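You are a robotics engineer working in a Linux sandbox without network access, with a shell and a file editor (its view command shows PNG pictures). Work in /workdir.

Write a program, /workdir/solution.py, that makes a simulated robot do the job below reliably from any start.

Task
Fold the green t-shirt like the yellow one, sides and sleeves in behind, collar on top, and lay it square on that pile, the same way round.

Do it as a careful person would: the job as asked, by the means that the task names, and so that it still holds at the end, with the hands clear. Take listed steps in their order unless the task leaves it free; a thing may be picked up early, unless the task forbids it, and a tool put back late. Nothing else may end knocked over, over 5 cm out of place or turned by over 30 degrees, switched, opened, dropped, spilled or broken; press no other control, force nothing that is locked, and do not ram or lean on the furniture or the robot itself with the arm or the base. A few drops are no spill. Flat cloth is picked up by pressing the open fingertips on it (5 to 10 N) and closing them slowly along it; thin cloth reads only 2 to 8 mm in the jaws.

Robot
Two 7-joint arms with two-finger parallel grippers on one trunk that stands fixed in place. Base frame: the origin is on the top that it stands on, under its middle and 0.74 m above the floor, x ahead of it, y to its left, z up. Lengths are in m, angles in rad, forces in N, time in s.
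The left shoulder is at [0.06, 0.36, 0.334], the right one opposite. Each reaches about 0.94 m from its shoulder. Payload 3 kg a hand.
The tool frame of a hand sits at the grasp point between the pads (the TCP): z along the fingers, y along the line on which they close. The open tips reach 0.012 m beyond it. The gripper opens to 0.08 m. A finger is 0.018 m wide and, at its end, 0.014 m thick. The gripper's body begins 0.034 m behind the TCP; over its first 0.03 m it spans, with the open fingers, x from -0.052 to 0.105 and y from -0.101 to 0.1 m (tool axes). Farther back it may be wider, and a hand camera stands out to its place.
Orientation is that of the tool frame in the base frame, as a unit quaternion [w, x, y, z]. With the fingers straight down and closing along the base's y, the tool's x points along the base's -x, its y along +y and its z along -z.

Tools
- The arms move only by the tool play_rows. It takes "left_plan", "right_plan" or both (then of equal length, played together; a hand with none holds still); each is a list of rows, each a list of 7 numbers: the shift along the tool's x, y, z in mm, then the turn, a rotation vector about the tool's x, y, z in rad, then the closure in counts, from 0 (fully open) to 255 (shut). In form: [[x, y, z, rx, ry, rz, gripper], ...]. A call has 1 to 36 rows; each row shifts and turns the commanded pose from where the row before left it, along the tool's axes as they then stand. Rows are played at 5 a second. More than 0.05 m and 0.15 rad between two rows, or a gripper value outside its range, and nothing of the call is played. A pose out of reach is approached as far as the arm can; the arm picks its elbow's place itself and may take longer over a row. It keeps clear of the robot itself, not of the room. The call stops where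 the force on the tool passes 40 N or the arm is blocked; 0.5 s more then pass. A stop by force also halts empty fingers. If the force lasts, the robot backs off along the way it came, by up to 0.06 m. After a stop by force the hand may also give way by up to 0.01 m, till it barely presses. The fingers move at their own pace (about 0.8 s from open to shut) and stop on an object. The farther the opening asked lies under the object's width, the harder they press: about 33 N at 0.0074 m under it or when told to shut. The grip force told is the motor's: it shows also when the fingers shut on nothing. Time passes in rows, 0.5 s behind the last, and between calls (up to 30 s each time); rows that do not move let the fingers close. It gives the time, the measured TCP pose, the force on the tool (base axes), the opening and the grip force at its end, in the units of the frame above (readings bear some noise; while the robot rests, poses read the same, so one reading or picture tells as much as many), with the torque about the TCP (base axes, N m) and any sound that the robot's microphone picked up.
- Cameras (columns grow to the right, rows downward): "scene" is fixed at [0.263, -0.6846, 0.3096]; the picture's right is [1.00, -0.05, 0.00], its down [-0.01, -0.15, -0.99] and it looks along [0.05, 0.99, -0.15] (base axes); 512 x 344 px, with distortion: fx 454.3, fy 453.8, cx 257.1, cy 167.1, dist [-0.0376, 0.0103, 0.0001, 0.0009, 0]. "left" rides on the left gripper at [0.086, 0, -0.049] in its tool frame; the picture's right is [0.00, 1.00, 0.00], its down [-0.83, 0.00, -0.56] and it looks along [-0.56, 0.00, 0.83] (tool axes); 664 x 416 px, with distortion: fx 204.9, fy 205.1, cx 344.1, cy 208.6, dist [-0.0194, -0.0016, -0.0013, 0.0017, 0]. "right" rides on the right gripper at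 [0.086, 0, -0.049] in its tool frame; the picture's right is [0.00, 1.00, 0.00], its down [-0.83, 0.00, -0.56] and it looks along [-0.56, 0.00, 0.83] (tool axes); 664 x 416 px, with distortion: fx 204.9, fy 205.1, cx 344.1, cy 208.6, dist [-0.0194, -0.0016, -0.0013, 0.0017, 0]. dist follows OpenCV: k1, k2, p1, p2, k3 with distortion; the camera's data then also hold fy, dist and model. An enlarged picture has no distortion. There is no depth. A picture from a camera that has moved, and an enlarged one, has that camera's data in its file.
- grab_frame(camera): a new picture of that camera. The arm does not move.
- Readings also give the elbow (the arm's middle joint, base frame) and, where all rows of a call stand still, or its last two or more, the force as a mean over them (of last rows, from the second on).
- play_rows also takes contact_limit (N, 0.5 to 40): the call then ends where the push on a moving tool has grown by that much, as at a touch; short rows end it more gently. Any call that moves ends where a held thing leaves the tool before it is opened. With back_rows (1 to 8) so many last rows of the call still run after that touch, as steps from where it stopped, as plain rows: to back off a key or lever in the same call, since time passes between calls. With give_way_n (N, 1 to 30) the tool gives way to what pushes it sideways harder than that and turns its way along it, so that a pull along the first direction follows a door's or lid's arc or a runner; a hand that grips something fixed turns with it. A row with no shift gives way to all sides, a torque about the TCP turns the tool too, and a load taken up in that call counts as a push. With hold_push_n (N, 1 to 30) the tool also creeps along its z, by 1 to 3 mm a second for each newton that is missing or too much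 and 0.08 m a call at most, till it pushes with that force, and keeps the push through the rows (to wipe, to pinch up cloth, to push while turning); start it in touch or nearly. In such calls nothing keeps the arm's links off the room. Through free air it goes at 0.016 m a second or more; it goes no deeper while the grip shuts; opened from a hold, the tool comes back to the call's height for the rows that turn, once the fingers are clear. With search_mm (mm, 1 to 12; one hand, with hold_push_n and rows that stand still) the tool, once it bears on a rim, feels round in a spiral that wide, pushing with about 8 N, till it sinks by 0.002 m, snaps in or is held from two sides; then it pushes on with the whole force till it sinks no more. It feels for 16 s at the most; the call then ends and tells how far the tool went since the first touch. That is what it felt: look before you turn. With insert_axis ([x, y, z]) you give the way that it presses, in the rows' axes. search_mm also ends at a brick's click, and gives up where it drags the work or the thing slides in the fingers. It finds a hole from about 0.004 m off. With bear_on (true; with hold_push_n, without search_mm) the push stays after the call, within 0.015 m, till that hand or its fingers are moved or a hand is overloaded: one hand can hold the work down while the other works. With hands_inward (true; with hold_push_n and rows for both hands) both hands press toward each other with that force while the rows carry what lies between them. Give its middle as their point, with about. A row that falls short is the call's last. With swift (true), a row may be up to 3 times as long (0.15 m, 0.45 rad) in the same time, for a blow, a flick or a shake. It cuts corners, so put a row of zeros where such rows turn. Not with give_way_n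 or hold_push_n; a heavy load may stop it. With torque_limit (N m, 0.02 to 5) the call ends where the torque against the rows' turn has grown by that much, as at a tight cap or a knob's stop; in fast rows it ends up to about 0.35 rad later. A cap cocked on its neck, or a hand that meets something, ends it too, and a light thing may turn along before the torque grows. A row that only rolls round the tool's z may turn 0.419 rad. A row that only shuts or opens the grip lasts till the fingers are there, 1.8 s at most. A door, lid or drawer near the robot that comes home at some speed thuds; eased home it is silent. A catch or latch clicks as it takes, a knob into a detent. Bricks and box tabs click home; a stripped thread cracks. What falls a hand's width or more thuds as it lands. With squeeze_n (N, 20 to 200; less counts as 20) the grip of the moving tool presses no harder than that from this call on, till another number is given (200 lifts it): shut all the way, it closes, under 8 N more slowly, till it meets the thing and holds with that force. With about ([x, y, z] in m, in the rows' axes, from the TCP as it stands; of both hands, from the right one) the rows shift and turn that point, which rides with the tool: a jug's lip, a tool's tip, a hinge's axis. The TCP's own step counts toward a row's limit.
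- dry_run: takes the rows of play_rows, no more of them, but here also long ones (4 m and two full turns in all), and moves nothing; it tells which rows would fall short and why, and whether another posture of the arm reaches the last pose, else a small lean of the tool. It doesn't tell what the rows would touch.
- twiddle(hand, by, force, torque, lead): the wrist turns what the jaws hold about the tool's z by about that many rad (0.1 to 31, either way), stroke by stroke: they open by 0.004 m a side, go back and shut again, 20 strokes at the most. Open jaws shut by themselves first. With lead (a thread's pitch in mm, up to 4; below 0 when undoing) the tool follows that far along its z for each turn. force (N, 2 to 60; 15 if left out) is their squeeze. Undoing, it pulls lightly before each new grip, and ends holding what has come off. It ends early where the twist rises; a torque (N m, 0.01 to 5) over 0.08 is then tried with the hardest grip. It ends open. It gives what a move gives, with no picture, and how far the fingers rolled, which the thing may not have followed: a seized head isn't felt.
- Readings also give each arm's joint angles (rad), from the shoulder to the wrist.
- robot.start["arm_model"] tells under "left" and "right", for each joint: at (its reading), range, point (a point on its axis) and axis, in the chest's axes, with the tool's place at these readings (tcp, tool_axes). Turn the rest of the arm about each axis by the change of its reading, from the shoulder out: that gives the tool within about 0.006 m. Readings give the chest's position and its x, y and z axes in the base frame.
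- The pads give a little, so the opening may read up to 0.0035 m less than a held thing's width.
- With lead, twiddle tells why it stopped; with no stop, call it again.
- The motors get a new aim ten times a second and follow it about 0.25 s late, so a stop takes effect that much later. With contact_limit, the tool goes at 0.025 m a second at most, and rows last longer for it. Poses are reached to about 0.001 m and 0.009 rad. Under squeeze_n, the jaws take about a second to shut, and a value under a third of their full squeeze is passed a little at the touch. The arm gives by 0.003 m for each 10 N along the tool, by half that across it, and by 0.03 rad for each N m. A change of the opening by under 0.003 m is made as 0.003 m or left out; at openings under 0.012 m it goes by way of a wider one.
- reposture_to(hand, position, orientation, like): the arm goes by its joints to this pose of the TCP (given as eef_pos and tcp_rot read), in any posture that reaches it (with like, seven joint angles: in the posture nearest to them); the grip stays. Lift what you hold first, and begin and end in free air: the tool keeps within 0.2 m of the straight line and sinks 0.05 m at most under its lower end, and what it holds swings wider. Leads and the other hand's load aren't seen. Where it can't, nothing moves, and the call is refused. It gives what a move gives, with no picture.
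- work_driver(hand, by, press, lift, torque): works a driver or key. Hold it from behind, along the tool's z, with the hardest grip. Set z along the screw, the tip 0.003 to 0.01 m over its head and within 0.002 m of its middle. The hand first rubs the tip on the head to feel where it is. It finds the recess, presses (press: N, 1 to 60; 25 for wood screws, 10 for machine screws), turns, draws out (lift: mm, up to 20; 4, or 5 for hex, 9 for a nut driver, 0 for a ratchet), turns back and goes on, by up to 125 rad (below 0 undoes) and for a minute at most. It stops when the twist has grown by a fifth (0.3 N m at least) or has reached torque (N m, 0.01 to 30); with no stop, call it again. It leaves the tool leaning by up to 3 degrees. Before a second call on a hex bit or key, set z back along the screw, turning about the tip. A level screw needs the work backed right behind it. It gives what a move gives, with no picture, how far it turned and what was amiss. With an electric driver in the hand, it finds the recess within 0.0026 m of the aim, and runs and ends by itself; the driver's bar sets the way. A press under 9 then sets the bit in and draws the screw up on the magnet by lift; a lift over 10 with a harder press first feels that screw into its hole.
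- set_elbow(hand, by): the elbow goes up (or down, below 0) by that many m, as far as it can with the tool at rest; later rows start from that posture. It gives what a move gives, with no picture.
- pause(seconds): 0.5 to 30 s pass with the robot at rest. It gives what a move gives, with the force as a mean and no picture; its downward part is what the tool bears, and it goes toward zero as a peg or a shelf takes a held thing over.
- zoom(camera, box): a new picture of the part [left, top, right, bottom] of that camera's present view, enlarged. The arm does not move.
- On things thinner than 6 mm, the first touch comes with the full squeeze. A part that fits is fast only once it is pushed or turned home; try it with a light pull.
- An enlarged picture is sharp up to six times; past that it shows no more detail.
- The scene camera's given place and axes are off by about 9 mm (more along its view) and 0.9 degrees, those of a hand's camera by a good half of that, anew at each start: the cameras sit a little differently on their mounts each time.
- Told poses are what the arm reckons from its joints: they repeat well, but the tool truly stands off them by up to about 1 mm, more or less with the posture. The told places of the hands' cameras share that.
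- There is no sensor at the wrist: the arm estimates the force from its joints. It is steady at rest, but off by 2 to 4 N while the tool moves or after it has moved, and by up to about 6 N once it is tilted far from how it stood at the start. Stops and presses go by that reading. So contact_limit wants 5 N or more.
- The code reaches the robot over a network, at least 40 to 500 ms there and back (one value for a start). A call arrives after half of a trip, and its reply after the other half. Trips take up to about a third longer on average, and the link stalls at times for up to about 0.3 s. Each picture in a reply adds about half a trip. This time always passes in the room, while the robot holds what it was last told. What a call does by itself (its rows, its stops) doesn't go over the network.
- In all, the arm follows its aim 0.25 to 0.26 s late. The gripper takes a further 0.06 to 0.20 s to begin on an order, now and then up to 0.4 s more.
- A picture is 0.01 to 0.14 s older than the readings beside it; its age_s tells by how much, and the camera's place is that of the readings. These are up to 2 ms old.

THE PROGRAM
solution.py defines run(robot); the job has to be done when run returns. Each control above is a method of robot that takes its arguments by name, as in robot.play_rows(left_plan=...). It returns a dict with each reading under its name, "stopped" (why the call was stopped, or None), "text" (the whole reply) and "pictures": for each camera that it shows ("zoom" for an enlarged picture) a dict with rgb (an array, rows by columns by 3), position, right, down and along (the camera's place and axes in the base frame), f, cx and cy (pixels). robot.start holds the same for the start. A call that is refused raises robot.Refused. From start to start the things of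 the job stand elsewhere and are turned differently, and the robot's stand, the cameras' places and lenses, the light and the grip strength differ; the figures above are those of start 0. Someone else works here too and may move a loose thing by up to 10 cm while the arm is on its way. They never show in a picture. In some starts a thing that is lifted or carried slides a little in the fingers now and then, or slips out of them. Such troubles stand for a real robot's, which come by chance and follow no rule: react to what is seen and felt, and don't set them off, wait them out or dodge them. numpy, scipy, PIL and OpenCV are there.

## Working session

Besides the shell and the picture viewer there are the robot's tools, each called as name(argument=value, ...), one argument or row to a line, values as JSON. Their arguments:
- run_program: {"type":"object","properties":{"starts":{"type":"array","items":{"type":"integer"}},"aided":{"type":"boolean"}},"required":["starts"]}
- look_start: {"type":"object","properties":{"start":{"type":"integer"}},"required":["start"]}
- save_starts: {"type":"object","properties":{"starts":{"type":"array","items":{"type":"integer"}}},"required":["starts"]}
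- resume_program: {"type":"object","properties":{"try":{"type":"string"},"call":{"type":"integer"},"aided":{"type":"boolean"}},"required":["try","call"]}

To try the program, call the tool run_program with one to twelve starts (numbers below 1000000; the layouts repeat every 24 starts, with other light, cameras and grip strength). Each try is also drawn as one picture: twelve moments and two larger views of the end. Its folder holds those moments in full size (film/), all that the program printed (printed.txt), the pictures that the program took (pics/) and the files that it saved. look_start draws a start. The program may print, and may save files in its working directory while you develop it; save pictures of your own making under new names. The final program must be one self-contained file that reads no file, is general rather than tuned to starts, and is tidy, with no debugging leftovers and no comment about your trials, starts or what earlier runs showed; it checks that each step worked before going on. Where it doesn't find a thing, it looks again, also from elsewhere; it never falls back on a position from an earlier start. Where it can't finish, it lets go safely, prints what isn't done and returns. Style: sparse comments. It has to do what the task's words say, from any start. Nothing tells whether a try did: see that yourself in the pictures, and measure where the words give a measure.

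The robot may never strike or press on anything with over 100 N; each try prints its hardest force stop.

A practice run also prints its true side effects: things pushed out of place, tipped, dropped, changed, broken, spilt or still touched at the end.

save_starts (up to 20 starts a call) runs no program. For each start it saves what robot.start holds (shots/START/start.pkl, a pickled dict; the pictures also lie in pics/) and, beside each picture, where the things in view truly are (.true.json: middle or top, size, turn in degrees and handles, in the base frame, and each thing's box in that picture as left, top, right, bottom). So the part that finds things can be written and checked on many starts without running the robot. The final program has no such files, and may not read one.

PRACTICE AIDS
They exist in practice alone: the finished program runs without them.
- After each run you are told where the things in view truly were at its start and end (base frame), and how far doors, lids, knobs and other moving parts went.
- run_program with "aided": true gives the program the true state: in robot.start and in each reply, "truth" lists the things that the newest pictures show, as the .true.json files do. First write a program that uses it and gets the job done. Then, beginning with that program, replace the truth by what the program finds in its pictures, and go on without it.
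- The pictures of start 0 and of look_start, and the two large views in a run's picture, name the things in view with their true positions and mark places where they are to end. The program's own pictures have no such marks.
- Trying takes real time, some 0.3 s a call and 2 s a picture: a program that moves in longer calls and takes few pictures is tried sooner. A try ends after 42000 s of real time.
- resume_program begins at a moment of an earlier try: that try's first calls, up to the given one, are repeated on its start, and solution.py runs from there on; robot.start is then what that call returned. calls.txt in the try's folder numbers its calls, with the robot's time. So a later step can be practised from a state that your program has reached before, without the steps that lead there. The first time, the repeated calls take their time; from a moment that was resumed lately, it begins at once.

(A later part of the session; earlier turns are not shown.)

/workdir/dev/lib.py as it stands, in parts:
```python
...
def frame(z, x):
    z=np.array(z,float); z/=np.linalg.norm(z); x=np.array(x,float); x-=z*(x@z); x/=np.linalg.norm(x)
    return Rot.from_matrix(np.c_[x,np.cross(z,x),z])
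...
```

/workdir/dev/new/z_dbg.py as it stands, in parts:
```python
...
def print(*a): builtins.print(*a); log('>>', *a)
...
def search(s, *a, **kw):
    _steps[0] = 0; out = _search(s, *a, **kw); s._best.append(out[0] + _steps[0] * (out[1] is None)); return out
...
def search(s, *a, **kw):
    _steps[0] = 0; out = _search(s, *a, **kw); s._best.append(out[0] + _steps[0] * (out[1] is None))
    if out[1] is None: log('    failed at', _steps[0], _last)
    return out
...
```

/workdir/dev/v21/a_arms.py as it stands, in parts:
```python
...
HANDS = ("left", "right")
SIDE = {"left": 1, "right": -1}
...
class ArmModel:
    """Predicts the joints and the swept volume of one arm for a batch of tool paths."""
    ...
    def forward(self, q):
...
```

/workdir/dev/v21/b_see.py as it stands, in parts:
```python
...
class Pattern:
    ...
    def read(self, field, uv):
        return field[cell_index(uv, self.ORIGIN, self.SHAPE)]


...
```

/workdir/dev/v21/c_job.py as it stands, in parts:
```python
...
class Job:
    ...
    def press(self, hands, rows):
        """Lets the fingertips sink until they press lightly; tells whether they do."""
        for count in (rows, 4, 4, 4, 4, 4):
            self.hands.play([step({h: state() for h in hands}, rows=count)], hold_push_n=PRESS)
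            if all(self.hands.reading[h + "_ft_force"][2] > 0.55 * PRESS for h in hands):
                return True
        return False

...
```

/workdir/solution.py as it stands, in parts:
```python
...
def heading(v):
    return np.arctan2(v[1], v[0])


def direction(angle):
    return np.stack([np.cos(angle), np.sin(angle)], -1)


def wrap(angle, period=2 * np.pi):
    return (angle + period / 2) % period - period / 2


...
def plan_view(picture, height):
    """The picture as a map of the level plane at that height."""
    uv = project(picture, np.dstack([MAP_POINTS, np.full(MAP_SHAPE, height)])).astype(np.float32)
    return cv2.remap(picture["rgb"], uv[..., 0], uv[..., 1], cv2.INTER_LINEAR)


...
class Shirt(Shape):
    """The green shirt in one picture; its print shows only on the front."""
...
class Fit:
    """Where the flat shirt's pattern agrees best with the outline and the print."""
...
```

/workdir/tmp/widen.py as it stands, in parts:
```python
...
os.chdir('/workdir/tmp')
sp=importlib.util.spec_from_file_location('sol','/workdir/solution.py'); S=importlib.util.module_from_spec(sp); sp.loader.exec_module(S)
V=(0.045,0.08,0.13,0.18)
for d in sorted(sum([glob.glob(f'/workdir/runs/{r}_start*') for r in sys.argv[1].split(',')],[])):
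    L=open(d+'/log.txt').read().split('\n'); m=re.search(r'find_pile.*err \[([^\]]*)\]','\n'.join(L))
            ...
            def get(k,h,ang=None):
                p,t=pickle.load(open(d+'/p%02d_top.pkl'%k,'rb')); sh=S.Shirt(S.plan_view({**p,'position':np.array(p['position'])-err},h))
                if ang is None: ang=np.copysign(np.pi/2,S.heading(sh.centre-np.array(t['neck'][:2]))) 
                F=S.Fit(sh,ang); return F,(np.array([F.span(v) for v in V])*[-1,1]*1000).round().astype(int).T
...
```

```bash
cd /workdir; cat tmp/stops.py; python3 tmp/stops.py 021 | cut -c1-330; python3 tmp/stops.py 020 | cut -c1-330
```

```text
import re,glob,sys
for f in sorted(glob.glob(f'/workdir/runs/{sys.argv[1]}_start*/log.txt')):
    ph=prev=''; out=[]
    for l in open(f):
        if l.startswith('>>'): ph=l[3:].replace('hanging the shirt by its ','').replace('folding the ','')[:6]
        m=re.search(r'\((\w)\w+ hand\): the force on the tool passed its limit at (\d+) N',l)
        if m:
            g=re.search(m[1]+r':\[([^]]*)\] w=(\S+) F=\[[^]]*\] q=\[([^]]*)\]',prev); p=g[1].split(); q=g[3].split()
            out.append(f"{ph.strip()}/{m[1]} {m[2]}N ({float(p[0]):.2f},{float(p[1]):.2f}) w{float(g[2])*1000:.0f} q4 {q[3]} q6 {q[5]}")
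        elif re.search('leant|knock|struck|blocked',l): out.append(ph+l.strip()[:70])
        if ' t=' in l: prev=l
    if out: print(f.split('/')[3], '; '.join(out))
021_start18 top/l 54N (0.24,0.09) w2 q4 2.7 q6 0.52; drawin/l 56N (0.33,0.08) w45 q4 2.66 q6 0.21
021_start19 hem/l 51N (0.43,0.13) w39 q4 2.55 q6 0.17
021_start23 top/l 52N (0.20,0.09) w32 q4 2.7 q6 0.62; top/l 62N (0.20,0.09) w4 q4 2.7 q6 0.62
021_start29 second/l 77N (0.34,0.16) w40 q4 2.68 q6 0.38
020_start11 top/r 53N (0.19,-0.15) w33 q4 2.83 q6 0.63; top/r 50N (0.19,-0.15) w3 q4 2.83 q6 0.63; shirt !! ['the right wrist leant on something, up to 13 N']; shirt !! ['the right wrist leant on something, up to 8 N']
020_start12 first/l 52N (0.15,0.03) w40 q4 2.7 q6 0.34; first/l 49N (0.15,0.03) w40 q4 2.7 q6 0.34; first/l 59N (0.15,0.03) w4 q4 2.7 q6 0.33
020_start13 second/l 66N (0.35,0.15) w40 q4 2.66 q6 0.4; second/l 46N (0.35,0.15) w5 q4 2.65 q6 0.39
020_start5 top/r 60N (0.18,-0.09) w40 q4 2.7 q6 0.64; top/l 50N (0.45,0.21) w30 q4 2.6 q6 0.13; first/r 65N (0.14,-0.13) w40 q4 2.94 q6 0.28; first/r 53N (0.14,-0.13) w40 q4 2.93 q6 0.27; first/r 63N (0.14,-0.13) w40 q4 2.93 q6 0.28; first/r 54N (0.14,-0.13) w32 q4 2.93 q6 0.27; first/r 50N (0.14,-0.13) w16 q4 2.93 q6 0.27; firs
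020_start6 top/r 60N (0.18,-0.08) w40 q4 2.7 q6 0.6; top/r 52N (0.18,-0.08) w39 q4 2.7 q6 0.6; top/r 50N (0.18,-0.08) w31 q4 2.7 q6 0.6; top/r 50N (0.18,-0.08) w3 q4 2.7 q6 0.59
020_start7 second/l 48N (0.34,0.16) w32 q4 2.69 q6 0.39; second/l 52N (0.34,0.16) w5 q4 2.69 q6 0.39
020_start8 top/l 58N (0.22,0.10) w40 q4 2.7 q6 0.62; top/l 51N (0.22,0.10) w40 q4 2.7 q6 0.61; top/l 57N (0.22,0.10) w40 q4 2.7 q6 0.61; top/l 51N (0.22,0.10) w29 q4 2.7 q6 0.61; top/l 49N (0.22,0.10) w3 q4 2.7 q6 0.61; top/l 50N (0.37,0.14) w40 q4 2.66 q6 0.25
```

```bash
cd /workdir; cat > tmp/press.py <<'E'
import re,glob,sys,numpy as np,pickle
E=[]
for f in sorted(glob.glob('/workdir/runs/02[01]_start*/log.txt')+glob.glob('/workdir/runs/01[78]_start*/log.txt')):
    L=open(f).read().split('\n'); cur={}
    for i,l in enumerate(L):
        if ' t=' not in l: continue
        gs={m[1]:(np.array(m[2].split(),float),float(m[3]),np.array(m[4].split(),float),np.array(m[5].split(),float)) for m in re.finditer(r'([lr]):\[([^]]*)\] w=(\S+) F=\[([^]]*)\] q=\[([^]]*)\]',l)}
        if ' hold' in l:
            for h,g in gs.items():
                e=cur.setdefault(h,dict(h=h,p=g[0],q=g[3],F=0,f=f[14:-8],dq=0,q0=last[h][3]))
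                e['dq']=max(e['dq'],np.abs(g[3]-e['q0']).max())
                m=re.search(r'\(%s\w+ hand\): the force on the tool passed its limit at (\d+) N'%h,L[i+1])
                if m: e['F']=max(e['F'],int(m[1]))
        else:
            E+=cur.values(); cur={}
        last={**globals().get('last',{}),**gs}
pickle.dump(E,open('/workdir/tmp/press.pkl','wb'))
print(len(E),sum(e['F']>0 for e in E))
for e in sorted(E,key=lambda e:-(e['q'][3]-0.3*e['q'][5]))[:75]:
    print(e['f'].replace('start',''),e['h'],'F',e['F'],e['p'][:2],np.round(e['q'],2),'dq %.2f'%e['dq'])
E
python3 tmp/press.py | cut -c1-120
```

```text
533 28
018_7 l F 68 [0.344 0.182] [-0.6  0.7  1.1  2.8  1.  -0.2 -2.3] dq 0.10
020_5 r F 65 [ 0.143 -0.13 ] [0.44 0.27 0.68 2.94 0.9  0.28 0.25] dq 0.04
018_10 r F 0 [ 0.187 -0.104] [-0.8 -0.5  2.4  2.9  0.9  0.2  1.6] dq 0.10
018_0 r F 0 [ 0.196 -0.021] [ 1.   0.4  0.   2.8 -0.7 -0.1 -0.1] dq 0.10
018_2 r F 0 [ 0.357 -0.164] [ 0.5  0.3  0.   2.8 -0.3  0.   0.8] dq 0.10
018_10 r F 0 [ 0.349 -0.184] [ 0.2  0.3  0.3  2.8 -0.1  0.1  0.7] dq 0.10
018_10 r F 54 [ 0.344 -0.186] [ 0.6  0.3 -0.1  2.8 -0.6  0.1 -0.5] dq 0.10
018_14 r F 0 [ 0.337 -0.175] [ 0.6  0.3 -0.1  2.8 -0.7  0.1 -0.4] dq 0.10
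018_5 r F 0 [ 0.344 -0.192] [ 0.4  0.3 -0.   2.8 -0.8  0.1 -0.4] dq 0.10
018_0 l F 0 [0.333 0.173] [ 0.5  0.3  0.   2.8 -0.8  0.2 -0.4] dq 0.10
018_11 r F 0 [ 0.356 -0.194] [ 0.2  0.2  0.2  2.8 -0.2  0.2  0.3] dq 0.10
018_22 r F 58 [ 0.329 -0.169] [ 0.5  0.3 -0.   2.8 -0.8  0.2 -0.4] dq 0.10
018_4 l F 0 [0.328 0.171] [ 0.3  0.3  0.2  2.8 -1.   0.2 -0.2] dq 0.00
018_5 l F 0 [0.327 0.176] [ 0.5  0.3  0.   2.8 -0.8  0.2 -0.3] dq 0.10
020_13 r F 0 [ 0.192 -0.147] [ 0.79  0.24  0.2   2.86 -0.43  0.48  0.05] dq 0.07
018_0 r F 0 [ 0.315 -0.157] [ 0.7  0.3 -0.   2.8 -0.6  0.3 -0.3] dq 0.00
018_1 r F 61 [ 0.314 -0.186] [ 0.4  0.3  0.1  2.8 -0.8  0.3 -0.2] dq 0.00
018_10 r F 0 [ 0.157 -0.074] [0.3 0.4 0.7 2.8 0.4 0.3 0.6] dq 0.00
018_10 l F 0 [0.329 0.19 ] [ 0.6  0.3 -0.1  2.8 -0.7  0.3 -0.3] dq 0.10
018_14 r F 53 [ 0.153 -0.056] [0.5 0.4 0.6 2.8 0.7 0.3 0.5] dq 0.00
018_14 l F 0 [0.322 0.186] [ 0.3  0.3  0.2  2.8 -0.9  0.3 -0.1] dq 0.10
018_2 r F 0 [ 0.327 -0.19 ] [ 0.7  0.3 -0.2  2.8 -0.6  0.3 -0.3] dq 0.10
018_22 r F 52 [ 0.159 -0.07 ] [0.3 0.4 0.7 2.8 0.4 0.3 0.6] dq 0.10
018_22 l F 56 [0.31  0.174] [ 0.6  0.3  0.   2.8 -0.7  0.3 -0.2] dq 0.00
018_3 r F 0 [ 0.151 -0.087] [0.7 0.3 0.5 2.8 0.8 0.3 0.3] dq 0.10
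018_3 l F 0 [0.339 0.183] [ 0.8  0.3 -0.3  2.8 -0.6  0.3 -0.5] dq 0.10
018_5 r F 0 [ 0.193 -0.096] [-0.8 -0.5  2.4  2.8  1.4  0.3  1.3] dq 0.20
018_5 r F 0 [ 0.17  -0.066] [0.3 0.4 0.7 2.8 0.4 0.3 0.6] dq 0.10
018_7 r F 0 [ 0.201 -0.116] [-0.7 -0.6  2.3  2.8  0.8  0.3  1.8] dq 0.10
018_7 l F 55 [0.152 0.07 ] [0.5 0.3 0.6 2.8 0.7 0.3 0.5] dq 0.00
018_7 r F 0 [ 0.313 -0.175] [ 0.8  0.3 -0.2  2.8 -0.6  0.3 -0.3] dq 0.10
021_31 l F 0 [0.156 0.08 ] [0.46 0.33 0.62 2.81 0.65 0.37 0.42] dq 0.01
021_24 r F 0 [ 0.153 -0.089] [0.77 0.28 0.36 2.81 0.82 0.43 0.28] dq 0.00
018_0 l F 0 [0.161 0.074] [0.9 0.3 0.3 2.8 0.9 0.4 0.3] dq 0.00
018_1 r F 50 [ 0.184 -0.092] [ 0.3  0.3  0.6  2.8 -0.9  0.4  0.3] dq 0.10
018_1 l F 0 [0.157 0.073] [0.7 0.3 0.4 2.8 0.8 0.4 0.3] dq 0.00
018_22 r F 50 [ 0.224 -0.11 ] [ 0.4  0.3  0.5  2.8 -1.2  0.4 -0.1] dq 0.10
018_4 l F 54 [0.157 0.066] [1.  0.3 0.2 2.8 1.  0.4 0.3] dq 0.00
018_4 r F 0 [ 0.311 -0.175] [ 0.3  0.3  0.2  2.8 -0.9  0.4 -0.1] dq 0.10
018_9 r F 0 [ 0.282 -0.145] [ 0.4  0.2  0.3  2.8 -0.2  0.4  0.2] dq 0.10
018_9 r F 0 [ 0.367 -0.342] [ 0.4  0.2 -0.3  2.8  0.5  0.4 -3.1] dq 0.20
018_9 r F 0 [ 0.383 -0.343] [ 0.3  0.2 -0.2  2.8  0.   0.4 -0.1] dq 0.10
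018_1 r F 0 [ 0.404 -0.164] [ 0.2  0.4  0.2  2.7 -0.5  0.1  0.5] dq 0.10
018_2 l F 0 [0.433 0.224] [ 0.5  0.4 -0.   2.7  0.3  0.1 -3.1] dq 0.10
018_22 l F 0 [0.429 0.215] [ 0.3  0.4  0.   2.7 -0.1  0.1  0.2] dq 0.10
018_4 r F 0 [ 0.384 -0.143] [ 0.3  0.4  0.2  2.7 -0.4  0.1  0.6] dq 0.10
018_9 l F 0 [0.363 0.094] [ 0.6  0.4  0.1  2.7 -0.2  0.1 -1.8] dq 0.10
021_21 r F 0 [ 0.248 -0.179] [0.34 0.26 0.31 2.82 0.22 0.51 0.2 ] dq 0.05
021_23 r F 0 [ 0.423 -0.206] [ 0.36  0.38  0.02  2.68 -0.11  0.08 -2.58] dq 0.05
021_24 l F 0 [0.406 0.171] [ 0.49  0.38  0.01  2.68 -0.02  0.08 -0.89] dq 0.03
021_40 r F 0 [ 0.413 -0.181] [ 0.49  0.37 -0.01  2.68  0.07  0.09  0.05] dq 0.06
020_7 l F 0 [0.147 0.022] [0.35 0.46 0.75 2.73 0.26 0.26 0.85] dq 0.02
021_19 r F 0 [ 0.145 -0.08 ] [1.02 0.27 0.17 2.79 1.03 0.46 0.22] dq 0.01
021_29 r F 0 [ 0.408 -0.178] [ 0.26  0.38  0.13  2.68 -0.35  0.1   0.01] dq 0.05
021_29 l F 0 [0.425 0.215] [ 0.46  0.38 -0.04  2.68  0.19  0.1  -2.92] dq 0.05
020_16 r F 0 [ 0.223 -0.132] [ 1.2   0.27 -0.18  2.79 -0.35  0.48 -0.17] dq 0.04
021_21 r F 0 [ 0.354 -0.088] [ 0.77  0.38 -0.01  2.67  0.04  0.09 -1.87] dq 0.05
020_11 r F 53 [ 0.189 -0.152] [ 0.13  0.36  0.76  2.83 -0.92  0.63  0.3 ] dq 0.09
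018_1 l F 0 [0.341 0.164] [ 0.4  0.3  0.1  2.7 -0.8  0.2 -0.3] dq 0.10
018_2 l F 46 [0.347 0.173] [ 0.4  0.3  0.   2.7 -0.8  0.2 -0.4] dq 0.10
018_4 r F 0 [ 0.291 -0.034] [ 0.5  0.3  0.3  2.7 -0.6  0.2  1.2] dq 0.10
021_33 l F 0 [0.348 0.094] [ 1.02  0.38 -0.15  2.67  0.56  0.11 -2.61] dq 0.09
021_23 r F 0 [ 0.404 -0.15 ] [0.54 0.39 0.   2.66 0.   0.09 0.37] dq 0.06
021_23 l F 0 [0.155 0.075] [0.86 0.29 0.29 2.77 0.85 0.46 0.27] dq 0.02
020_7 l F 0 [0.435 0.221] [ 0.2   0.39  0.09  2.66 -0.3   0.1   0.35] dq 0.05
021_23 l F 0 [0.421 0.188] [ 0.48  0.38 -0.01  2.66  0.1   0.1  -0.42] dq 0.04
021_33 r F 0 [ 0.358 -0.088] [ 0.7   0.39  0.02  2.66 -0.1   0.1  -1.88] dq 0.06
021_17 l F 0 [0.167 0.027] [ 0.75  0.34  0.36  2.71 -0.9   0.27 -0.18] dq 0.11
021_20 l F 0 [0.152 0.075] [0.97 0.29 0.2  2.77 0.97 0.47 0.24] dq 0.04
021_31 r F 0 [ 0.4   -0.152] [ 0.34  0.37  0.13  2.66 -0.36  0.12  0.33] dq 0.05
020_13 r F 0 [ 0.434 -0.202] [ 0.45  0.39 -0.03  2.65  0.11  0.1  -1.16] dq 0.02
021_40 l F 0 [0.143 0.074] [1.11 0.27 0.09 2.77 0.96 0.5  0.23] dq 0.01
018_5 l F 0 [0.244 0.149] [ 0.4  0.3  0.4  2.8 -0.8  0.6  0. ] dq 0.10
020_5 r F 0 [ 0.404 -0.157] [ 0.26  0.39  0.16  2.65 -0.46  0.11  0.44] dq 0.05
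021_33 r F 0 [ 0.436 -0.207] [ 0.46  0.39 -0.05  2.65  0.12  0.11 -0.1 ] dq 0.05
```

```bash
cd /workdir; grep -B4 -A3 "at 77 N" runs/021_start29/log.txt | cut -c1-700; echo; grep -B3 -A2 "at 66 N" runs/020_start13/log.txt | cut -c1-700;  echo; grep -B3 -A2 "at 51 N" runs/021_start19/log.txt | cut -c1-700; python3 - <<'E'
import pickle,numpy as np
E=pickle.load(open('/workdir/tmp/press.pkl','rb'))
for e in E:
    if e['F'] and e['f'][:3] in('020','021'): print(e['f'],e['h'],e['F'],e['p'],e['q0'],np.round(e['q']-e['q0'],2))
E
```

```text
    chose 0 base 0.0 leans l0.5,0.0 r0.5,0.0 | l-0.0,-0.4 r0.0,0.5 | l-0.0,-0.2 r0.0,0.4 | l-0.1,-0.1 r0.1,0.1 | l-0.1,0.0 r-0.1,0.0 |  | l-0.1,0.0 r-0.1,0.1 | l-0.1,0.0 r-0.1,0.3 | l-0.1,0.0 r-0.1,0.3 |
  t=192.9 real=4850 play n=12 l:[0.344 0.161 0.022] w=0.0397 F=[ 0.   0.3 -0.2] q=[ 0.36  0.31  0.2   2.69 -0.82  0.39 -0.26] r:[ 0.329 -0.183  0.022] w=0.0406 F=[-1.9  1.7  1.4] q=[ 0.71  0.29 -0.06  2.7  -0.66  0.52 -0.26]
  t=194.9 real=4885 play n=4 hold l:[0.345 0.162 0.017] w=0.0397 F=[-0.1  0.8  6.3] q=[ 0.36  0.33  0.19  2.68 -0.84  0.38 -0.24] r:[ 0.33  -0.185  0.017] w=0.0394 F=[-2.9  2.   1.2] q=[ 0.71  0.31 -0.07  2.7  -0.68  0.5  -0.24]
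  t=195.7 real=4905 play n=4 hold l:[0.345 0.161 0.018] w=0.0397 F=[ 0.9 -0.4  1.3] q=[ 0.36  0.32  0.19  2.68 -0.84  0.38 -0.25] r:[ 0.33  -0.185  0.018] w=0.0394 F=[-2.9  3.1  1.8] q=[ 0.71  0.31 -0.07  2.7  -0.68  0.5  -0.24]
    !! ['stops so far: 1, the hardest at 77 N', 'stopped in row 1 (left hand): the force on the tool passed its limit at 77 N (the readings are from after the stop); the commanded pose is now the measured one']
  t=197.7 real=4944 play n=4 hold l:[0.345 0.161 0.016] w=0.0397 F=[-1.   2.8 10.9] q=[ 0.36  0.33  0.19  2.68 -0.85  0.37 -0.24] r:[ 0.33  -0.185  0.017] w=0.0394 F=[-4.2  3.   6.6] q=[ 0.7   0.31 -0.07  2.7  -0.68  0.5  -0.25]
  t=204.9 real=5157 play n=5 hold l:[0.345 0.161 0.016] w=0.0043 F=[-4.3  3.  31.7] q=[ 0.36  0.33  0.19  2.68 -0.84  0.38 -0.25] r:[ 0.33  -0.186  0.017] w=0.0046 F=[-1.3  1.6  6.6] q=[ 0.7   0.31 -0.07  2.7  -0.69  0.5  -0.24]
  t=209.8 real=5285 play n=21 l:[0.352 0.168 0.027] w=0.0043 F=[-0.4  1.8  0.4] q=[ 0.74  0.33 -0.33  2.79 -0.94 -0.08 -0.23] r:[ 0.337 -0.19   0.027] w=0.0043 F=[-1.2  2.   2.3] q=[ 0.58  0.25 -0.04  2.76 -0.99  0.36 -0.03]
--
  plan 5 options cpu 0.0 best ['0.0']
    chose 0 base 0.0 leans l0.5,0.1 |  |
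  t=292.4 real=7239 play n=6 l:[0.36  0.435 0.097] w=0.0299 F=[1.7 1.4 0.8] q=[-0.03  0.07 -0.21  2.68  0.02  0.88 -0.26]
  t=295.4 real=7249 play n=20 cont l:[0.36  0.434 0.059] w=0.0299 F=[0.1 1.  1. ] q=[-0.03  0.2  -0.2   2.67  0.05  0.77 -0.28]
    !! ['stops so far: 1, the hardest at 77 N', "stopped in row 11 (left hand): the force on the tool changed by as much as was asked; the commanded pose now lies on the row's line, as far along as the tool got"]
  t=296.9 real=7258 play n=4 hold l:[0.359 0.434 0.056] w=0.0299 F=[2.5 1.6 4.7] q=[-0.03  0.2  -0.19  2.67  0.06  0.75 -0.28]
  t=297.8 real=7263 play n=1 l:[0.36  0.435 0.096] w=0.0299 F=[0.1 1.9 0.1] q=[-0.03  0.07 -0.21  2.68  0.02  0.87 -0.26]
  find_pile [0.322 0.435] a 0.033 h 0.044 size 0.217 0.181 err [-0.004 -0.002 -0.003] front 0.520

    chose 0 base 0.0 leans l0.2,-0.2 r0.5,0.2 | l-0.0,-0.4 r0.0,0.4 | l-0.0,-0.2 r0.0,0.4 | l-0.1,0.0 r0.1,0.3 | l-0.1,0.0 r-0.1,0.1 |  | l-0.1,0.0 r-0.1,0.1 | l-0.1,0.0 r0.1,0.3 | l-0.1,0.0 r0.2,0.3 |
  t=200.3 real=4518 play n=12 l:[0.347 0.148 0.022] w=0.0400 F=[-0.7  2.2 -0.6] q=[ 0.36  0.32  0.22  2.66 -0.79  0.41 -0.26] r:[ 0.331 -0.197  0.021] w=0.0400 F=[-1.8  0.   0.1] q=[ 0.93  0.3  -0.3   2.73 -0.56  0.46 -0.35]
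  t=202.2 real=4547 play n=4 hold l:[0.347 0.149 0.018] w=0.0400 F=[-0.7  0.7  0.3] q=[ 0.37  0.34  0.22  2.66 -0.81  0.4  -0.26] r:[ 0.331 -0.199  0.017] w=0.0400 F=[-1.5  0.9  1.8] q=[ 0.93  0.31 -0.3   2.73 -0.57  0.45 -0.34]
    !! ['stops so far: 1, the hardest at 66 N', 'stopped in row 4 (left hand): the force on the tool passed its limit at 66 N (the readings are from after the stop); the commanded pose is now the measured one']
  t=204.8 real=4599 play n=4 hold l:[0.347 0.148 0.017] w=0.0400 F=[0.2 1.3 1.1] q=[ 0.37  0.34  0.21  2.66 -0.82  0.39 -0.25] r:[ 0.331 -0.199  0.017] w=0.0400 F=[1.6 1.8 2.2] q=[ 0.93  0.31 -0.3   2.73 -0.57  0.44 -0.34]
  t=206.5 real=4634 play n=4 hold l:[0.347 0.148 0.016] w=0.0400 F=[-6.1  4.  34.7] q=[ 0.37  0.35  0.21  2.66 -0.82  0.39 -0.25] r:[ 0.331 -0.199  0.017] w=0.0400 F=[1.  1.7 6.1] q=[ 0.93  0.31 -0.3   2.73 -0.57  0.44 -0.34]
  t=211.3 real=4747 play n=5 hold l:[0.348 0.148 0.016] w=0.0048 F=[-0.8  0.5  8.4] q=[ 0.37  0.35  0.22  2.65 -0.81  0.39 -0.26] r:[ 0.331 -0.199  0.017] w=0.0033 F=[-0.6  1.8  8.9] q=[ 0.93  0.31 -0.3   2.73 -0.57  0.44 -0.34]
    !! ['stops so far: 2, the hardest at 66 N', 'stopped in row 5 (left hand): the force on the tool passed its limit at 46 N (the readings are from after the stop); the commanded pose is now the measured one']
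  t=212.3 real=4782 play n=1 hold l:[0.348 0.148 0.016] w=0.0048 F=[-1.1  2.1 10.9] q=[ 0.37  0.35  0.22  2.65 -0.81  0.4  -0.26] r:[ 0.331 -0.199  0.017] w=0.0033 F=[1.2 0.3 5.6] q=[ 0.93  0.31 -0.3   2.73 -0.57  0.44 -0.34]
  t=217.4 real=4921 play n=21 l:[0.354 0.154 0.027] w=0.0048 F=[ 1.4 -1.4 -0.1] q=[ 0.58  0.33 -0.16  2.73 -1.1  -0.01 -0.09] r:[ 0.338 -0.207  0.027] w=0.0033 F=[0.9 1.5 0.1] q=[ 0.74  0.26 -0.18  2.73 -0.21  0.49 -0.76]

  t=149.4 real=3831 play n=12 l:[0.433 0.134 0.021] w=0.0393 F=[-0.9  0.  -0.2] q=[ 0.61  0.41 -0.04  2.56  0.1   0.18 -1.11] r:[ 0.433 -0.13   0.019] w=0.0398 F=[ 0.1 -1.2  0.8] q=[ 0.81  0.43 -0.18  2.54  0.36  0.2  -1.28]
  t=151.0 real=3863 play n=4 hold l:[0.434 0.134 0.015] w=0.0395 F=[-0.7  1.7  3.5] q=[ 0.6   0.43 -0.04  2.55  0.1   0.16 -1.11] r:[ 0.434 -0.129  0.015] w=0.0396 F=[-1.6 -1.9  8.6] q=[ 0.8   0.44 -0.17  2.53  0.36  0.19 -1.29]
  t=152.1 real=3889 play n=4 hold l:[0.435 0.133 0.017] w=0.0393 F=[-0.3  0.5  0.4] q=[ 0.6   0.42 -0.04  2.55  0.1   0.17 -1.11] r:[ 0.434 -0.129  0.015] w=0.0396 F=[-0.9 -1.   2.6] q=[ 0.8   0.44 -0.17  2.53  0.36  0.19 -1.28]
    !! ['stops so far: 1, the hardest at 51 N', 'stopped in row 2 (left hand): the force on the tool passed its limit at 51 N (the readings are from after the stop); the commanded pose is now the measured one']
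  t=153.7 real=3925 play n=4 hold l:[0.435 0.133 0.015] w=0.0393 F=[-5.2  3.8 14.7] q=[ 0.6   0.43 -0.04  2.55  0.1   0.16 -1.11] r:[ 0.434 -0.129  0.015] w=0.0396 F=[-2.9 -2.2  7.9] q=[ 0.8   0.44 -0.17  2.53  0.36  0.19 -1.28]
  t=161.6 real=4167 play n=5 hold l:[0.435 0.133 0.015] w=0.0048 F=[-0.6 -0.6  5.7] q=[ 0.6   0.43 -0.04  2.55  0.1   0.16 -1.11] r:[ 0.434 -0.129  0.015] w=0.0041 F=[0.1 0.1 7.3] q=[ 0.79  0.44 -0.16  2.53  0.36  0.18 -1.29]
  t=164.6 real=4251 play n=11 l:[0.475 0.12  0.437] w=0.0043 F=[-1.3  1.5 -1. ] q=[ 0.64 -0.26 -0.1   2.08 -0.03  1.32 -1.47] r:[ 0.366 -0.119  0.438] w=0.0039 F=[-0.6  1.2 -0.2] q=[ 0.87 -0.55 -0.17  2.33 -0.09  1.36 -0.37]
  t=166.5 real=4293 play n=1 cont l:[0.482 0.133 0.437] w=0.0043 F=[-3.  -1.4 -0.6] q=[ 0.62 -0.26 -0.12  2.08 -0.03  1.32 -1.5 ] r:[ 0.36  -0.132  0.438] w=0.0039 F=[0.9 3.7 0.2] q=[ 0.89 -0.59 -0.19  2.35 -0.1   1.37 -0.37]
    !! ['stops so far: 1, the hardest at 51 N', "stopped in row 1 (left hand): the force on the tool changed by as much as was asked; the commanded pose now lies on the row's line, as far along as the tool got"]
pic 9 scene {'own_corners': [[0.505, 0.151, 0.423], [0.373, -0.158, 0.413], [0.342, -0.181, 0.121], [0.5, 0.14, 0.106]], 'neck': [0.411, -0.011, 0.056], 'lies_open': 0.12, 'corners': [[0.306, -0.152, 0.128], [0.351, -0.184, 0.128], [0.513, 0.137, 0.114], [0.462, 0.166, 0.103]], 'top_z': 0.44}
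  front_faces_robot False guess False half 0.140
020_start11 r 53 [ 0.189 -0.152  0.017] [ 0.09  0.32  0.83  2.84 -0.83  0.64  0.24] [ 0.04  0.04 -0.07 -0.01 -0.09 -0.01  0.06]
020_start12 l 59 [0.151 0.028 0.017] [0.68 0.35 0.51 2.7  0.69 0.36 0.54] [ 0.    0.02  0.    0.    0.01 -0.02 -0.01]
020_start13 l 66 [0.347 0.149 0.018] [ 0.36  0.32  0.22  2.66 -0.79  0.41 -0.26] [ 0.01  0.02  0.    0.   -0.02 -0.01  0.  ]
020_start5 l 50 [0.453 0.215 0.015] [ 0.31  0.36  0.03  2.62 -0.05  0.16  0.09] [ 0.    0.05  0.   -0.01  0.   -0.03  0.  ]
020_start5 r 60 [ 0.183 -0.093  0.017] [ 0.46  0.34  0.63  2.7  -0.59  0.67  0.16] [ 0.02  0.03 -0.05  0.   -0.06 -0.03  0.05]
020_start5 r 65 [ 0.143 -0.13   0.018] [0.45 0.26 0.66 2.94 0.87 0.3  0.27] [-0.01  0.01  0.02  0.    0.03 -0.02 -0.02]
020_start6 r 60 [ 0.18  -0.084  0.017] [ 0.62  0.31  0.49  2.69 -0.43  0.63  0.14] [ 0.02  0.03 -0.04  0.   -0.05 -0.03  0.04]
020_start7 l 52 [0.339 0.163 0.016] [ 0.26  0.31  0.29  2.7  -0.88  0.41 -0.22] [ 0.01  0.03 -0.02 -0.01 -0.04 -0.02  0.02]
020_start8 l 58 [0.216 0.105 0.018] [ 0.48  0.31  0.52  2.7  -0.6   0.65  0.08] [ 0.01  0.03 -0.03  0.   -0.05 -0.03  0.04]
020_start8 l 50 [0.367 0.135 0.015] [ 0.53  0.32  0.08  2.66 -0.02  0.29  0.09] [ 0.01  0.04 -0.01  0.   -0.01 -0.04  0.01]
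021_start18 l 54 [0.235 0.085 0.017] [ 0.52  0.3   0.46  2.7  -0.86  0.54 -0.13] [ 0.01  0.04 -0.04 -0.01 -0.08 -0.02  0.05]
021_start18 l 56 [0.327 0.078 0.015] [0.58 0.32 0.2  2.66 0.02 0.26 0.59] [ 0.01  0.05 -0.02  0.   -0.01 -0.04  0.01]
021_start19 l 51 [0.434 0.134 0.015] [ 0.61  0.41 -0.04  2.56  0.1   0.18 -1.11] [-0.01  0.02  0.   -0.01  0.   -0.02  0.  ]
021_start23 l 62 [0.2   0.085 0.017] [ 0.57  0.3   0.55  2.71 -0.91  0.64 -0.11] [ 0.01  0.05 -0.04 -0.01 -0.09 -0.02  0.06]
021_start29 l 77 [0.345 0.162 0.017] [ 0.36  0.31  0.2   2.69 -0.82  0.39 -0.26] [ 0.    0.02 -0.01 -0.01 -0.02 -0.01  0.02]
```

```bash
cd /workdir; cat > tmp/press2.py <<'E'
import pickle,numpy as np
exec(open('/workdir/dev/new/a_arms.py').read())
E=pickle.load(open('/workdir/tmp/press.pkl','rb'))
d=pickle.load(open('/workdir/shots/0/start.pkl','rb')); chest=np.array(d['chest position'])
M={h[0]:ArmModel(d['arm_model'][h],chest,SIDE[h]) for h in HANDS}
R=[]
for e in E:
    tcp,rot,p,a=M[e['h']].forward(e['q'][None]); J=np.concatenate([np.cross(a[0],tcp-p[0]),a[0]],1).T
    sv=np.linalg.svd(J*np.array([1,1,1,.3,.3,.3])[:,None])[1]
    R.append([e['F'],e['q'][3],e['q'][5],np.linalg.norm(J[2]),sv[-1],abs(J[2,1]),abs(J[2,3]),abs(J[2,5]),abs(J[2,4]),np.arccos(-rot[0,2,2]),abs(e['q'][4]),e['p'][2]])
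R=np.array(R); names='q4 q6 |Jz| svmin Jz2 Jz4 Jz6 Jz5 lean |q5| z'.split()
for k,n in enumerate(names,1):
    o=np.argsort(R[:,k]); print(n.ljust(6),' '.join('%.3f:%d'%(np.median(R[b,k]),(R[b,0]>0).sum()) for b in np.array_split(o,10)))
E
python3 tmp/press2.py
```

```text
q4     1.900:0 2.340:0 2.480:0 2.500:0 2.550:1 2.610:1 2.660:3 2.680:5 2.700:5 2.800:13
q6     0.100:2 0.160:2 0.200:2 0.210:1 0.260:2 0.300:6 0.400:7 0.500:2 0.660:4 0.810:0
|Jz|   0.294:14 0.343:4 0.370:5 0.424:3 0.468:1 0.491:0 0.506:1 0.531:0 0.566:0 0.680:0
svmin  0.057:9 0.069:2 0.073:3 0.078:4 0.082:3 0.086:2 0.094:2 0.105:3 0.127:0 0.153:0
Jz2    0.259:14 0.302:3 0.326:6 0.369:3 0.403:0 0.421:1 0.436:1 0.454:0 0.487:0 0.589:0
Jz4    0.122:12 0.152:8 0.173:4 0.195:2 0.212:1 0.228:1 0.239:0 0.252:0 0.270:0 0.327:0
Jz6    0.004:10 0.013:2 0.020:5 0.045:6 0.076:3 0.086:1 0.088:0 0.089:1 0.089:0 0.097:0
Jz5    0.000:2 0.000:4 0.000:1 0.000:2 0.000:1 0.001:3 0.001:2 0.002:1 0.003:9 0.011:3
lean   0.003:1 0.006:0 0.009:1 0.019:0 0.053:0 0.113:2 0.242:10 0.338:4 0.422:9 0.471:1
|q5|   0.005:2 0.070:2 0.135:0 0.200:0 0.280:0 0.350:0 0.440:2 0.560:1 0.700:9 0.900:12
z      0.015:2 0.015:3 0.016:4 0.017:5 0.017:7 0.018:5 0.018:2 0.020:0 0.027:0 0.075:0
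```

```bash
cd /workdir; python3 dev/tops2.py 021 18 "2:" 0.8 5; grep -E "^>>|draw_out|tip_grip|open_diag|^  fit|^pic" runs/021_start18/log.txt | cut -c1-110 | sed 's/{.*//' | tr '\n' ';' | cut -c1-2600
```

```text
pic 1 wide ;pic 2 top ;pic 3 top ;pic 4 top ;  fit A0.032 p0.14 q0.15 t0.00 s0.24 h0.33 c0.00 [ 0.259 -0.332] 1.71 len 0.399 spans [  0   0   0  58 118 156;>> drawing the shirt out by its tips;  tip_grip [ 0.274 -0.135] [ 0.272 -0.1  ] notch 0.026;  tip_grip [0.226 0.089] [0.24  0.056] notch 0.017;  tip_grip [ 0.379 -0.03 ] [ 0.346 -0.02 ] notch 0.020;pic 5 top ;  tip_grip [0.242 0.023] [0.258 0.054] notch 0.042;pic 6 top ;  tip_grip [0.439 0.165] [0.416 0.138] notch 0.004;  draw_out ;pic 7 top ;  fit A0.080 p0.40 q0.39 t0.29 s0.19 h0.71 c0.00 [ 0.508 -0.198] 2.08 len 0.418 spans [ -5  12  34  58  80 119;  open_diagonally 0.63 ['0.007', '0.024'];>> hanging the shirt by its top;  tip_grip [0.205 0.102] [0.238 0.09 ] notch 0.012;  tip_grip [ 0.462 -0.227] [ 0.444 -0.196] notch 0.024;pic 8 top ;  fit A0.085 p0.47 q0.32 t0.03 s0.22 h0.74 c0.00 [ 0.309 -0.238] 1.63 len 0.407 spans [ 86 106  90  82 108 123;>> hanging the shirt by its hem;pic 9 scene ;pic 10 top ;  fit A0.099 p1.02 q0.17 t0.09 s0.35 h0.17 c0.25 [0.47  0.125] -2.79 len 0.388 spans [ 20  43  65  85 102 120 ;>> drawing the shirt out by its tips;  tip_grip [ 0.095 -0.171] [ 0.118 -0.144] notch 0.013;  tip_grip [0.457 0.054] [0.426 0.038] notch 0.006;  tip_grip [ 0.485 -0.05 ] [ 0.45  -0.042] notch 0.015;pic 11 top ;  tip_grip [ 0.392 -0.103] [ 0.396 -0.068] notch 0.007;pic 12 top ;  tip_grip [0.332 0.115] [0.326 0.08 ] notch 0.003;pic 13 top ;  tip_grip [ 0.364 -0.143] [ 0.36  -0.108] notch 0.012;  draw_out ;pic 14 top ;  fit A0.078 p0.00 q0.28 t0.00 s0.37 h0.86 c0.00 [ 0.558 -0.222] 2.17 len 0.415 spans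 [ 12  20  25  54  81 107;  open_diagonally 0.63 ['0.014', '0.018'];>> hanging the shirt by its top;  tip_grip [0.233 0.048] [0.268 0.044] notch 0.031;  tip_grip [ 0.432 -0.221] [ 0.44  -0.186] notch 0.018;pic 15 top ;  fit A0.106 p0.00 q0.54 t0.01 s0.85 h0.93 c0.00 [ 0.255 -0.249] 1.51 len 0.413 spans [120 140 147 153 154 148;>> hanging the shirt by its hem;pic 16 scene ;>> not done: the shirt is not folded and not on the pile;
```

View /workdir/tmp/a.png

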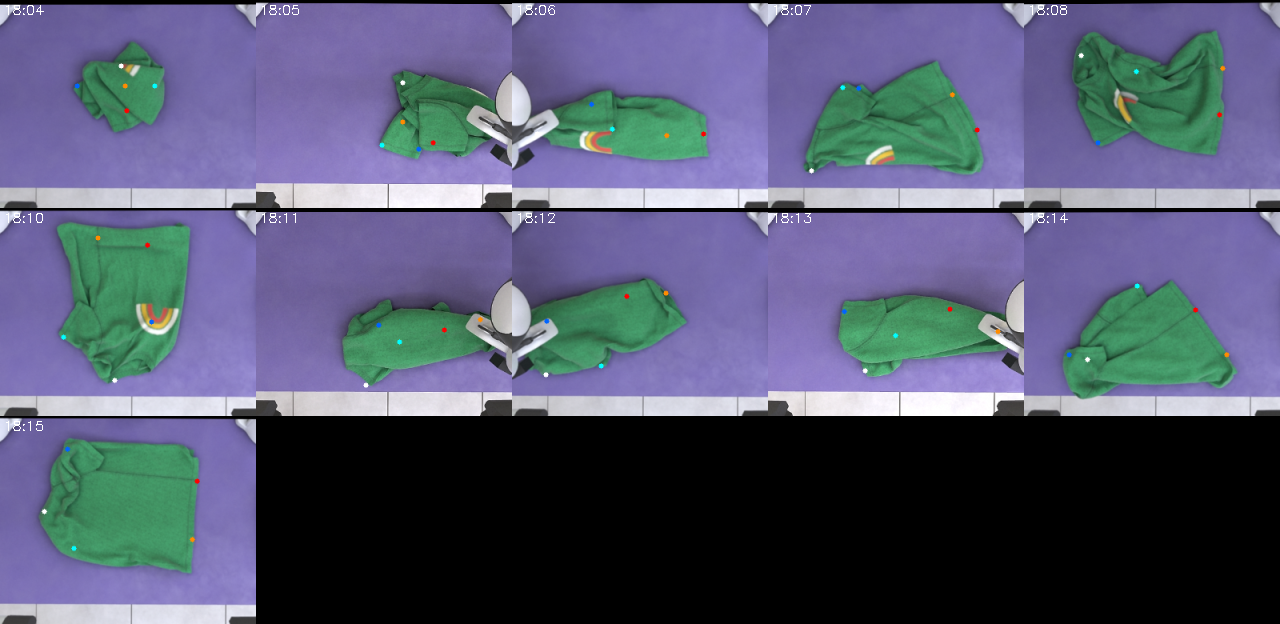

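```bash
cd /workdir; cat > tmp/diag.py <<'E'
import sys,glob,pickle,re,numpy as np,importlib.util,os
os.chdir('/workdir/tmp')
sp=importlib.util.spec_from_file_location('sol','/workdir/solution.py'); S=importlib.util.module_from_spec(sp); sp.loader.exec_module(S)
out=[]
for d in sorted(sum([glob.glob(f'/workdir/runs/{r}_start*') for r in sys.argv[1].split(',')],[])):
    L=open(d+'/log.txt').read().split('\n')
    for i,l in enumerate(L):
        if l.startswith('pic') and ' top' in l: k=int(l.split()[1])
        if l.startswith('  open_diagonally'):
            f=d+'/p%02d_top.pkl'%k; p,t=pickle.load(open(f,'rb')); sh=S.Shirt(S.plan_view(p,0.005)); F=S.Fit(sh)
            c=np.array(t['own_corners'])[:,:2]; a=S.heading(c[:2].mean(0)-np.array(t['neck'][:2])); up=np.cross(np.r_[S.direction(a),0],np.r_[c[2]-c[3],0])[2]
            out.append(f"{d[14:].replace('start','')}:{k} A{sh.area:.3f} p{sh.print_share:.2f} q{F.quality:.2f} t{F.top:.2f} s{F.sides:.2f} h{F.hem:.2f} fit{S.wrap(F.frame.angle):5.2f} true{a:5.2f} used {l.split()[1]:5} 2-3:{up:5.2f}"+(' BAD' if abs(S.wrap(F.frame.angle-a))>0.5 else ''))
print('\n'.join(out))
E
python3 tmp/diag.py 018,020,021
```

```text
018_0:8 A0.097 p0.00 q0.36 t0.91 s0.37 h0.16 fit 0.80 true 1.22 used -0.63 2-3:-0.34
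018_1:8 A0.092 p1.12 q0.81 t0.96 s0.45 h0.04 fit-0.73 true-1.19 used -0.74 2-3: 0.41
018_10:8 A0.105 p1.16 q0.78 t0.97 s0.47 h0.02 fit-0.72 true-1.10 used -0.72 2-3: 0.42
018_14:8 A0.095 p1.12 q0.82 t0.98 s0.43 h0.04 fit-0.66 true-1.09 used -0.70 2-3: 0.41
018_2:8 A0.099 p1.13 q0.86 t0.97 s0.47 h0.12 fit-0.73 true-1.18 used -0.72 2-3: 0.41
018_22:8 A0.095 p1.12 q0.73 t0.81 s0.49 h0.08 fit-0.60 true-1.13 used -0.59 2-3: 0.39 BAD
018_3:8 A0.052 p0.00 q0.26 t0.40 s0.35 h0.28 fit 1.22 true 1.10 used 0.63  2-3:-0.21
018_4:8 A0.095 p1.10 q0.75 t0.96 s0.39 h0.06 fit-0.71 true-1.17 used -0.72 2-3: 0.40
018_5:8 A0.103 p1.15 q0.79 t0.96 s0.48 h0.09 fit-0.72 true-1.16 used -0.71 2-3: 0.42
018_5:21 A0.091 p0.00 q0.53 t0.00 s0.85 h0.99 fit 3.05 true 3.00 used 0.63  2-3:-0.44
018_7:8 A0.101 p1.17 q0.78 t0.97 s0.47 h0.11 fit-0.64 true-1.19 used -0.66 2-3: 0.40 BAD
018_9:13 A0.081 p0.00 q0.30 t0.68 s0.43 h0.14 fit 0.86 true 1.66 used -0.63 2-3:-0.22 BAD
020_11:7 A0.105 p1.14 q0.81 t0.97 s0.45 h0.13 fit-0.71 true-1.14 used -0.71 2-3: 0.43
020_12:7 A0.104 p1.15 q0.76 t0.95 s0.48 h0.04 fit-0.79 true-1.19 used -0.79 2-3: 0.42
020_13:7 A0.104 p1.17 q0.79 t0.95 s0.46 h0.13 fit-0.74 true-1.14 used -0.72 2-3: 0.42
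020_14:7 A0.102 p1.08 q0.82 t0.97 s0.49 h0.07 fit-0.75 true-1.11 used -0.75 2-3: 0.41
020_14:18 A0.074 p0.00 q0.29 t0.03 s0.44 h0.65 fit 2.13 true 1.78 used -0.63 2-3:-0.12
020_15:7 A0.105 p1.09 q0.67 t0.96 s0.30 h0.00 fit-0.81 true-1.11 used -0.82 2-3: 0.36
020_16:7 A0.103 p0.00 q0.40 t0.99 s0.43 h0.04 fit 0.74 true 1.17 used 0.63  2-3:-0.39
020_16:17 A0.086 p1.17 q0.64 t0.86 s0.39 h0.00 fit-0.67 true-1.23 used -0.67 2-3: 0.37 BAD
020_5:7 A0.101 p1.12 q0.80 t0.94 s0.47 h0.16 fit-0.74 true-1.13 used -0.75 2-3: 0.42
020_5:15 A0.076 p0.00 q0.36 t0.81 s0.43 h0.00 fit-0.78 true-1.63 used 0.63  2-3: 0.21 BAD
020_6:7 A0.114 p1.15 q0.70 t0.97 s0.48 h0.00 fit-0.76 true-1.13 used -0.76 2-3: 0.44
020_7:7 A0.104 p1.21 q0.74 t0.97 s0.49 h0.03 fit-0.74 true-1.18 used -0.75 2-3: 0.39
020_8:7 A0.096 p0.00 q0.44 t0.93 s0.45 h0.12 fit 0.69 true 1.17 used 0.63  2-3:-0.39
021_17:7 A0.097 p0.00 q0.43 t0.90 s0.47 h0.14 fit 0.72 true 1.20 used 0.63  2-3:-0.42
021_18:7 A0.081 p0.00 q0.31 t0.27 s0.46 h0.73 fit 2.02 true 1.93 used 0.63  2-3: 0.02
021_18:14 A0.080 p0.00 q0.27 t0.00 s0.35 h0.85 fit 2.17 true 1.79 used 0.63  2-3: 0.13
021_19:7 A0.099 p0.00 q0.42 t0.97 s0.43 h0.11 fit 0.72 true 1.15 used 0.63  2-3:-0.39
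021_19:14 A0.100 p0.00 q0.40 t0.00 s0.75 h0.95 fit 3.11 true-3.01 used 0.63  2-3: 0.39
021_20:7 A0.101 p1.13 q0.84 t0.97 s0.45 h0.15 fit-0.70 true-1.12 used -0.70 2-3: 0.42
021_20:26 A0.092 p0.00 q0.35 t0.94 s0.29 h0.12 fit 0.82 true 1.23 used -0.63 2-3:-0.40
021_21:7 A0.098 p0.00 q0.45 t0.97 s0.45 h0.13 fit 0.77 true 1.24 used -0.63 2-3:-0.35
021_21:18 A0.055 p0.00 q0.34 t0.00 s0.45 h0.93 fit 2.40 true 1.76 used 0.63  2-3:-0.17 BAD
021_23:8 A0.105 p0.00 q0.44 t0.00 s0.81 h0.95 fit-3.08 true 3.12 used -3.07 2-3: 0.43
021_23:16 A0.102 p1.21 q0.79 t0.93 s0.47 h0.17 fit 0.73 true 1.09 used 0.72  2-3: 0.42
021_24:7 A0.095 p0.00 q0.39 t0.96 s0.42 h0.06 fit 0.76 true 1.15 used 0.63  2-3:-0.32
021_24:16 A0.078 p0.00 q0.36 t0.64 s0.31 h0.47 fit 1.35 true-1.81 used 0.63  2-3:-0.05 BAD
021_29:7 A0.100 p1.13 q0.88 t0.98 s0.49 h0.13 fit-0.66 true-1.13 used -0.66 2-3: 0.39
021_29:26 A0.080 p0.00 q0.36 t0.40 s0.23 h0.79 fit 1.97 true 1.88 used 1.92  2-3:-0.01
021_31:10 A0.098 p0.00 q0.38 t0.96 s0.42 h0.13 fit 0.79 true 1.21 used -0.63 2-3:-0.39
021_33:7 A0.084 p0.00 q0.42 t0.97 s0.41 h0.00 fit 0.70 true 1.14 used 0.63  2-3:-0.42
021_38:7 A0.070 p0.00 q0.42 t0.98 s0.40 h0.00 fit-0.75 true-1.20 used -0.79 2-3: 0.36
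021_40:7 A0.104 p0.00 q0.39 t0.90 s0.44 h0.09 fit 0.67 true 1.13 used 0.63  2-3:-0.39
021_40:14 A0.103 p1.18 q0.77 t0.96 s0.46 h0.09 fit-0.71 true-1.15 used -0.71 2-3: 0.40
```

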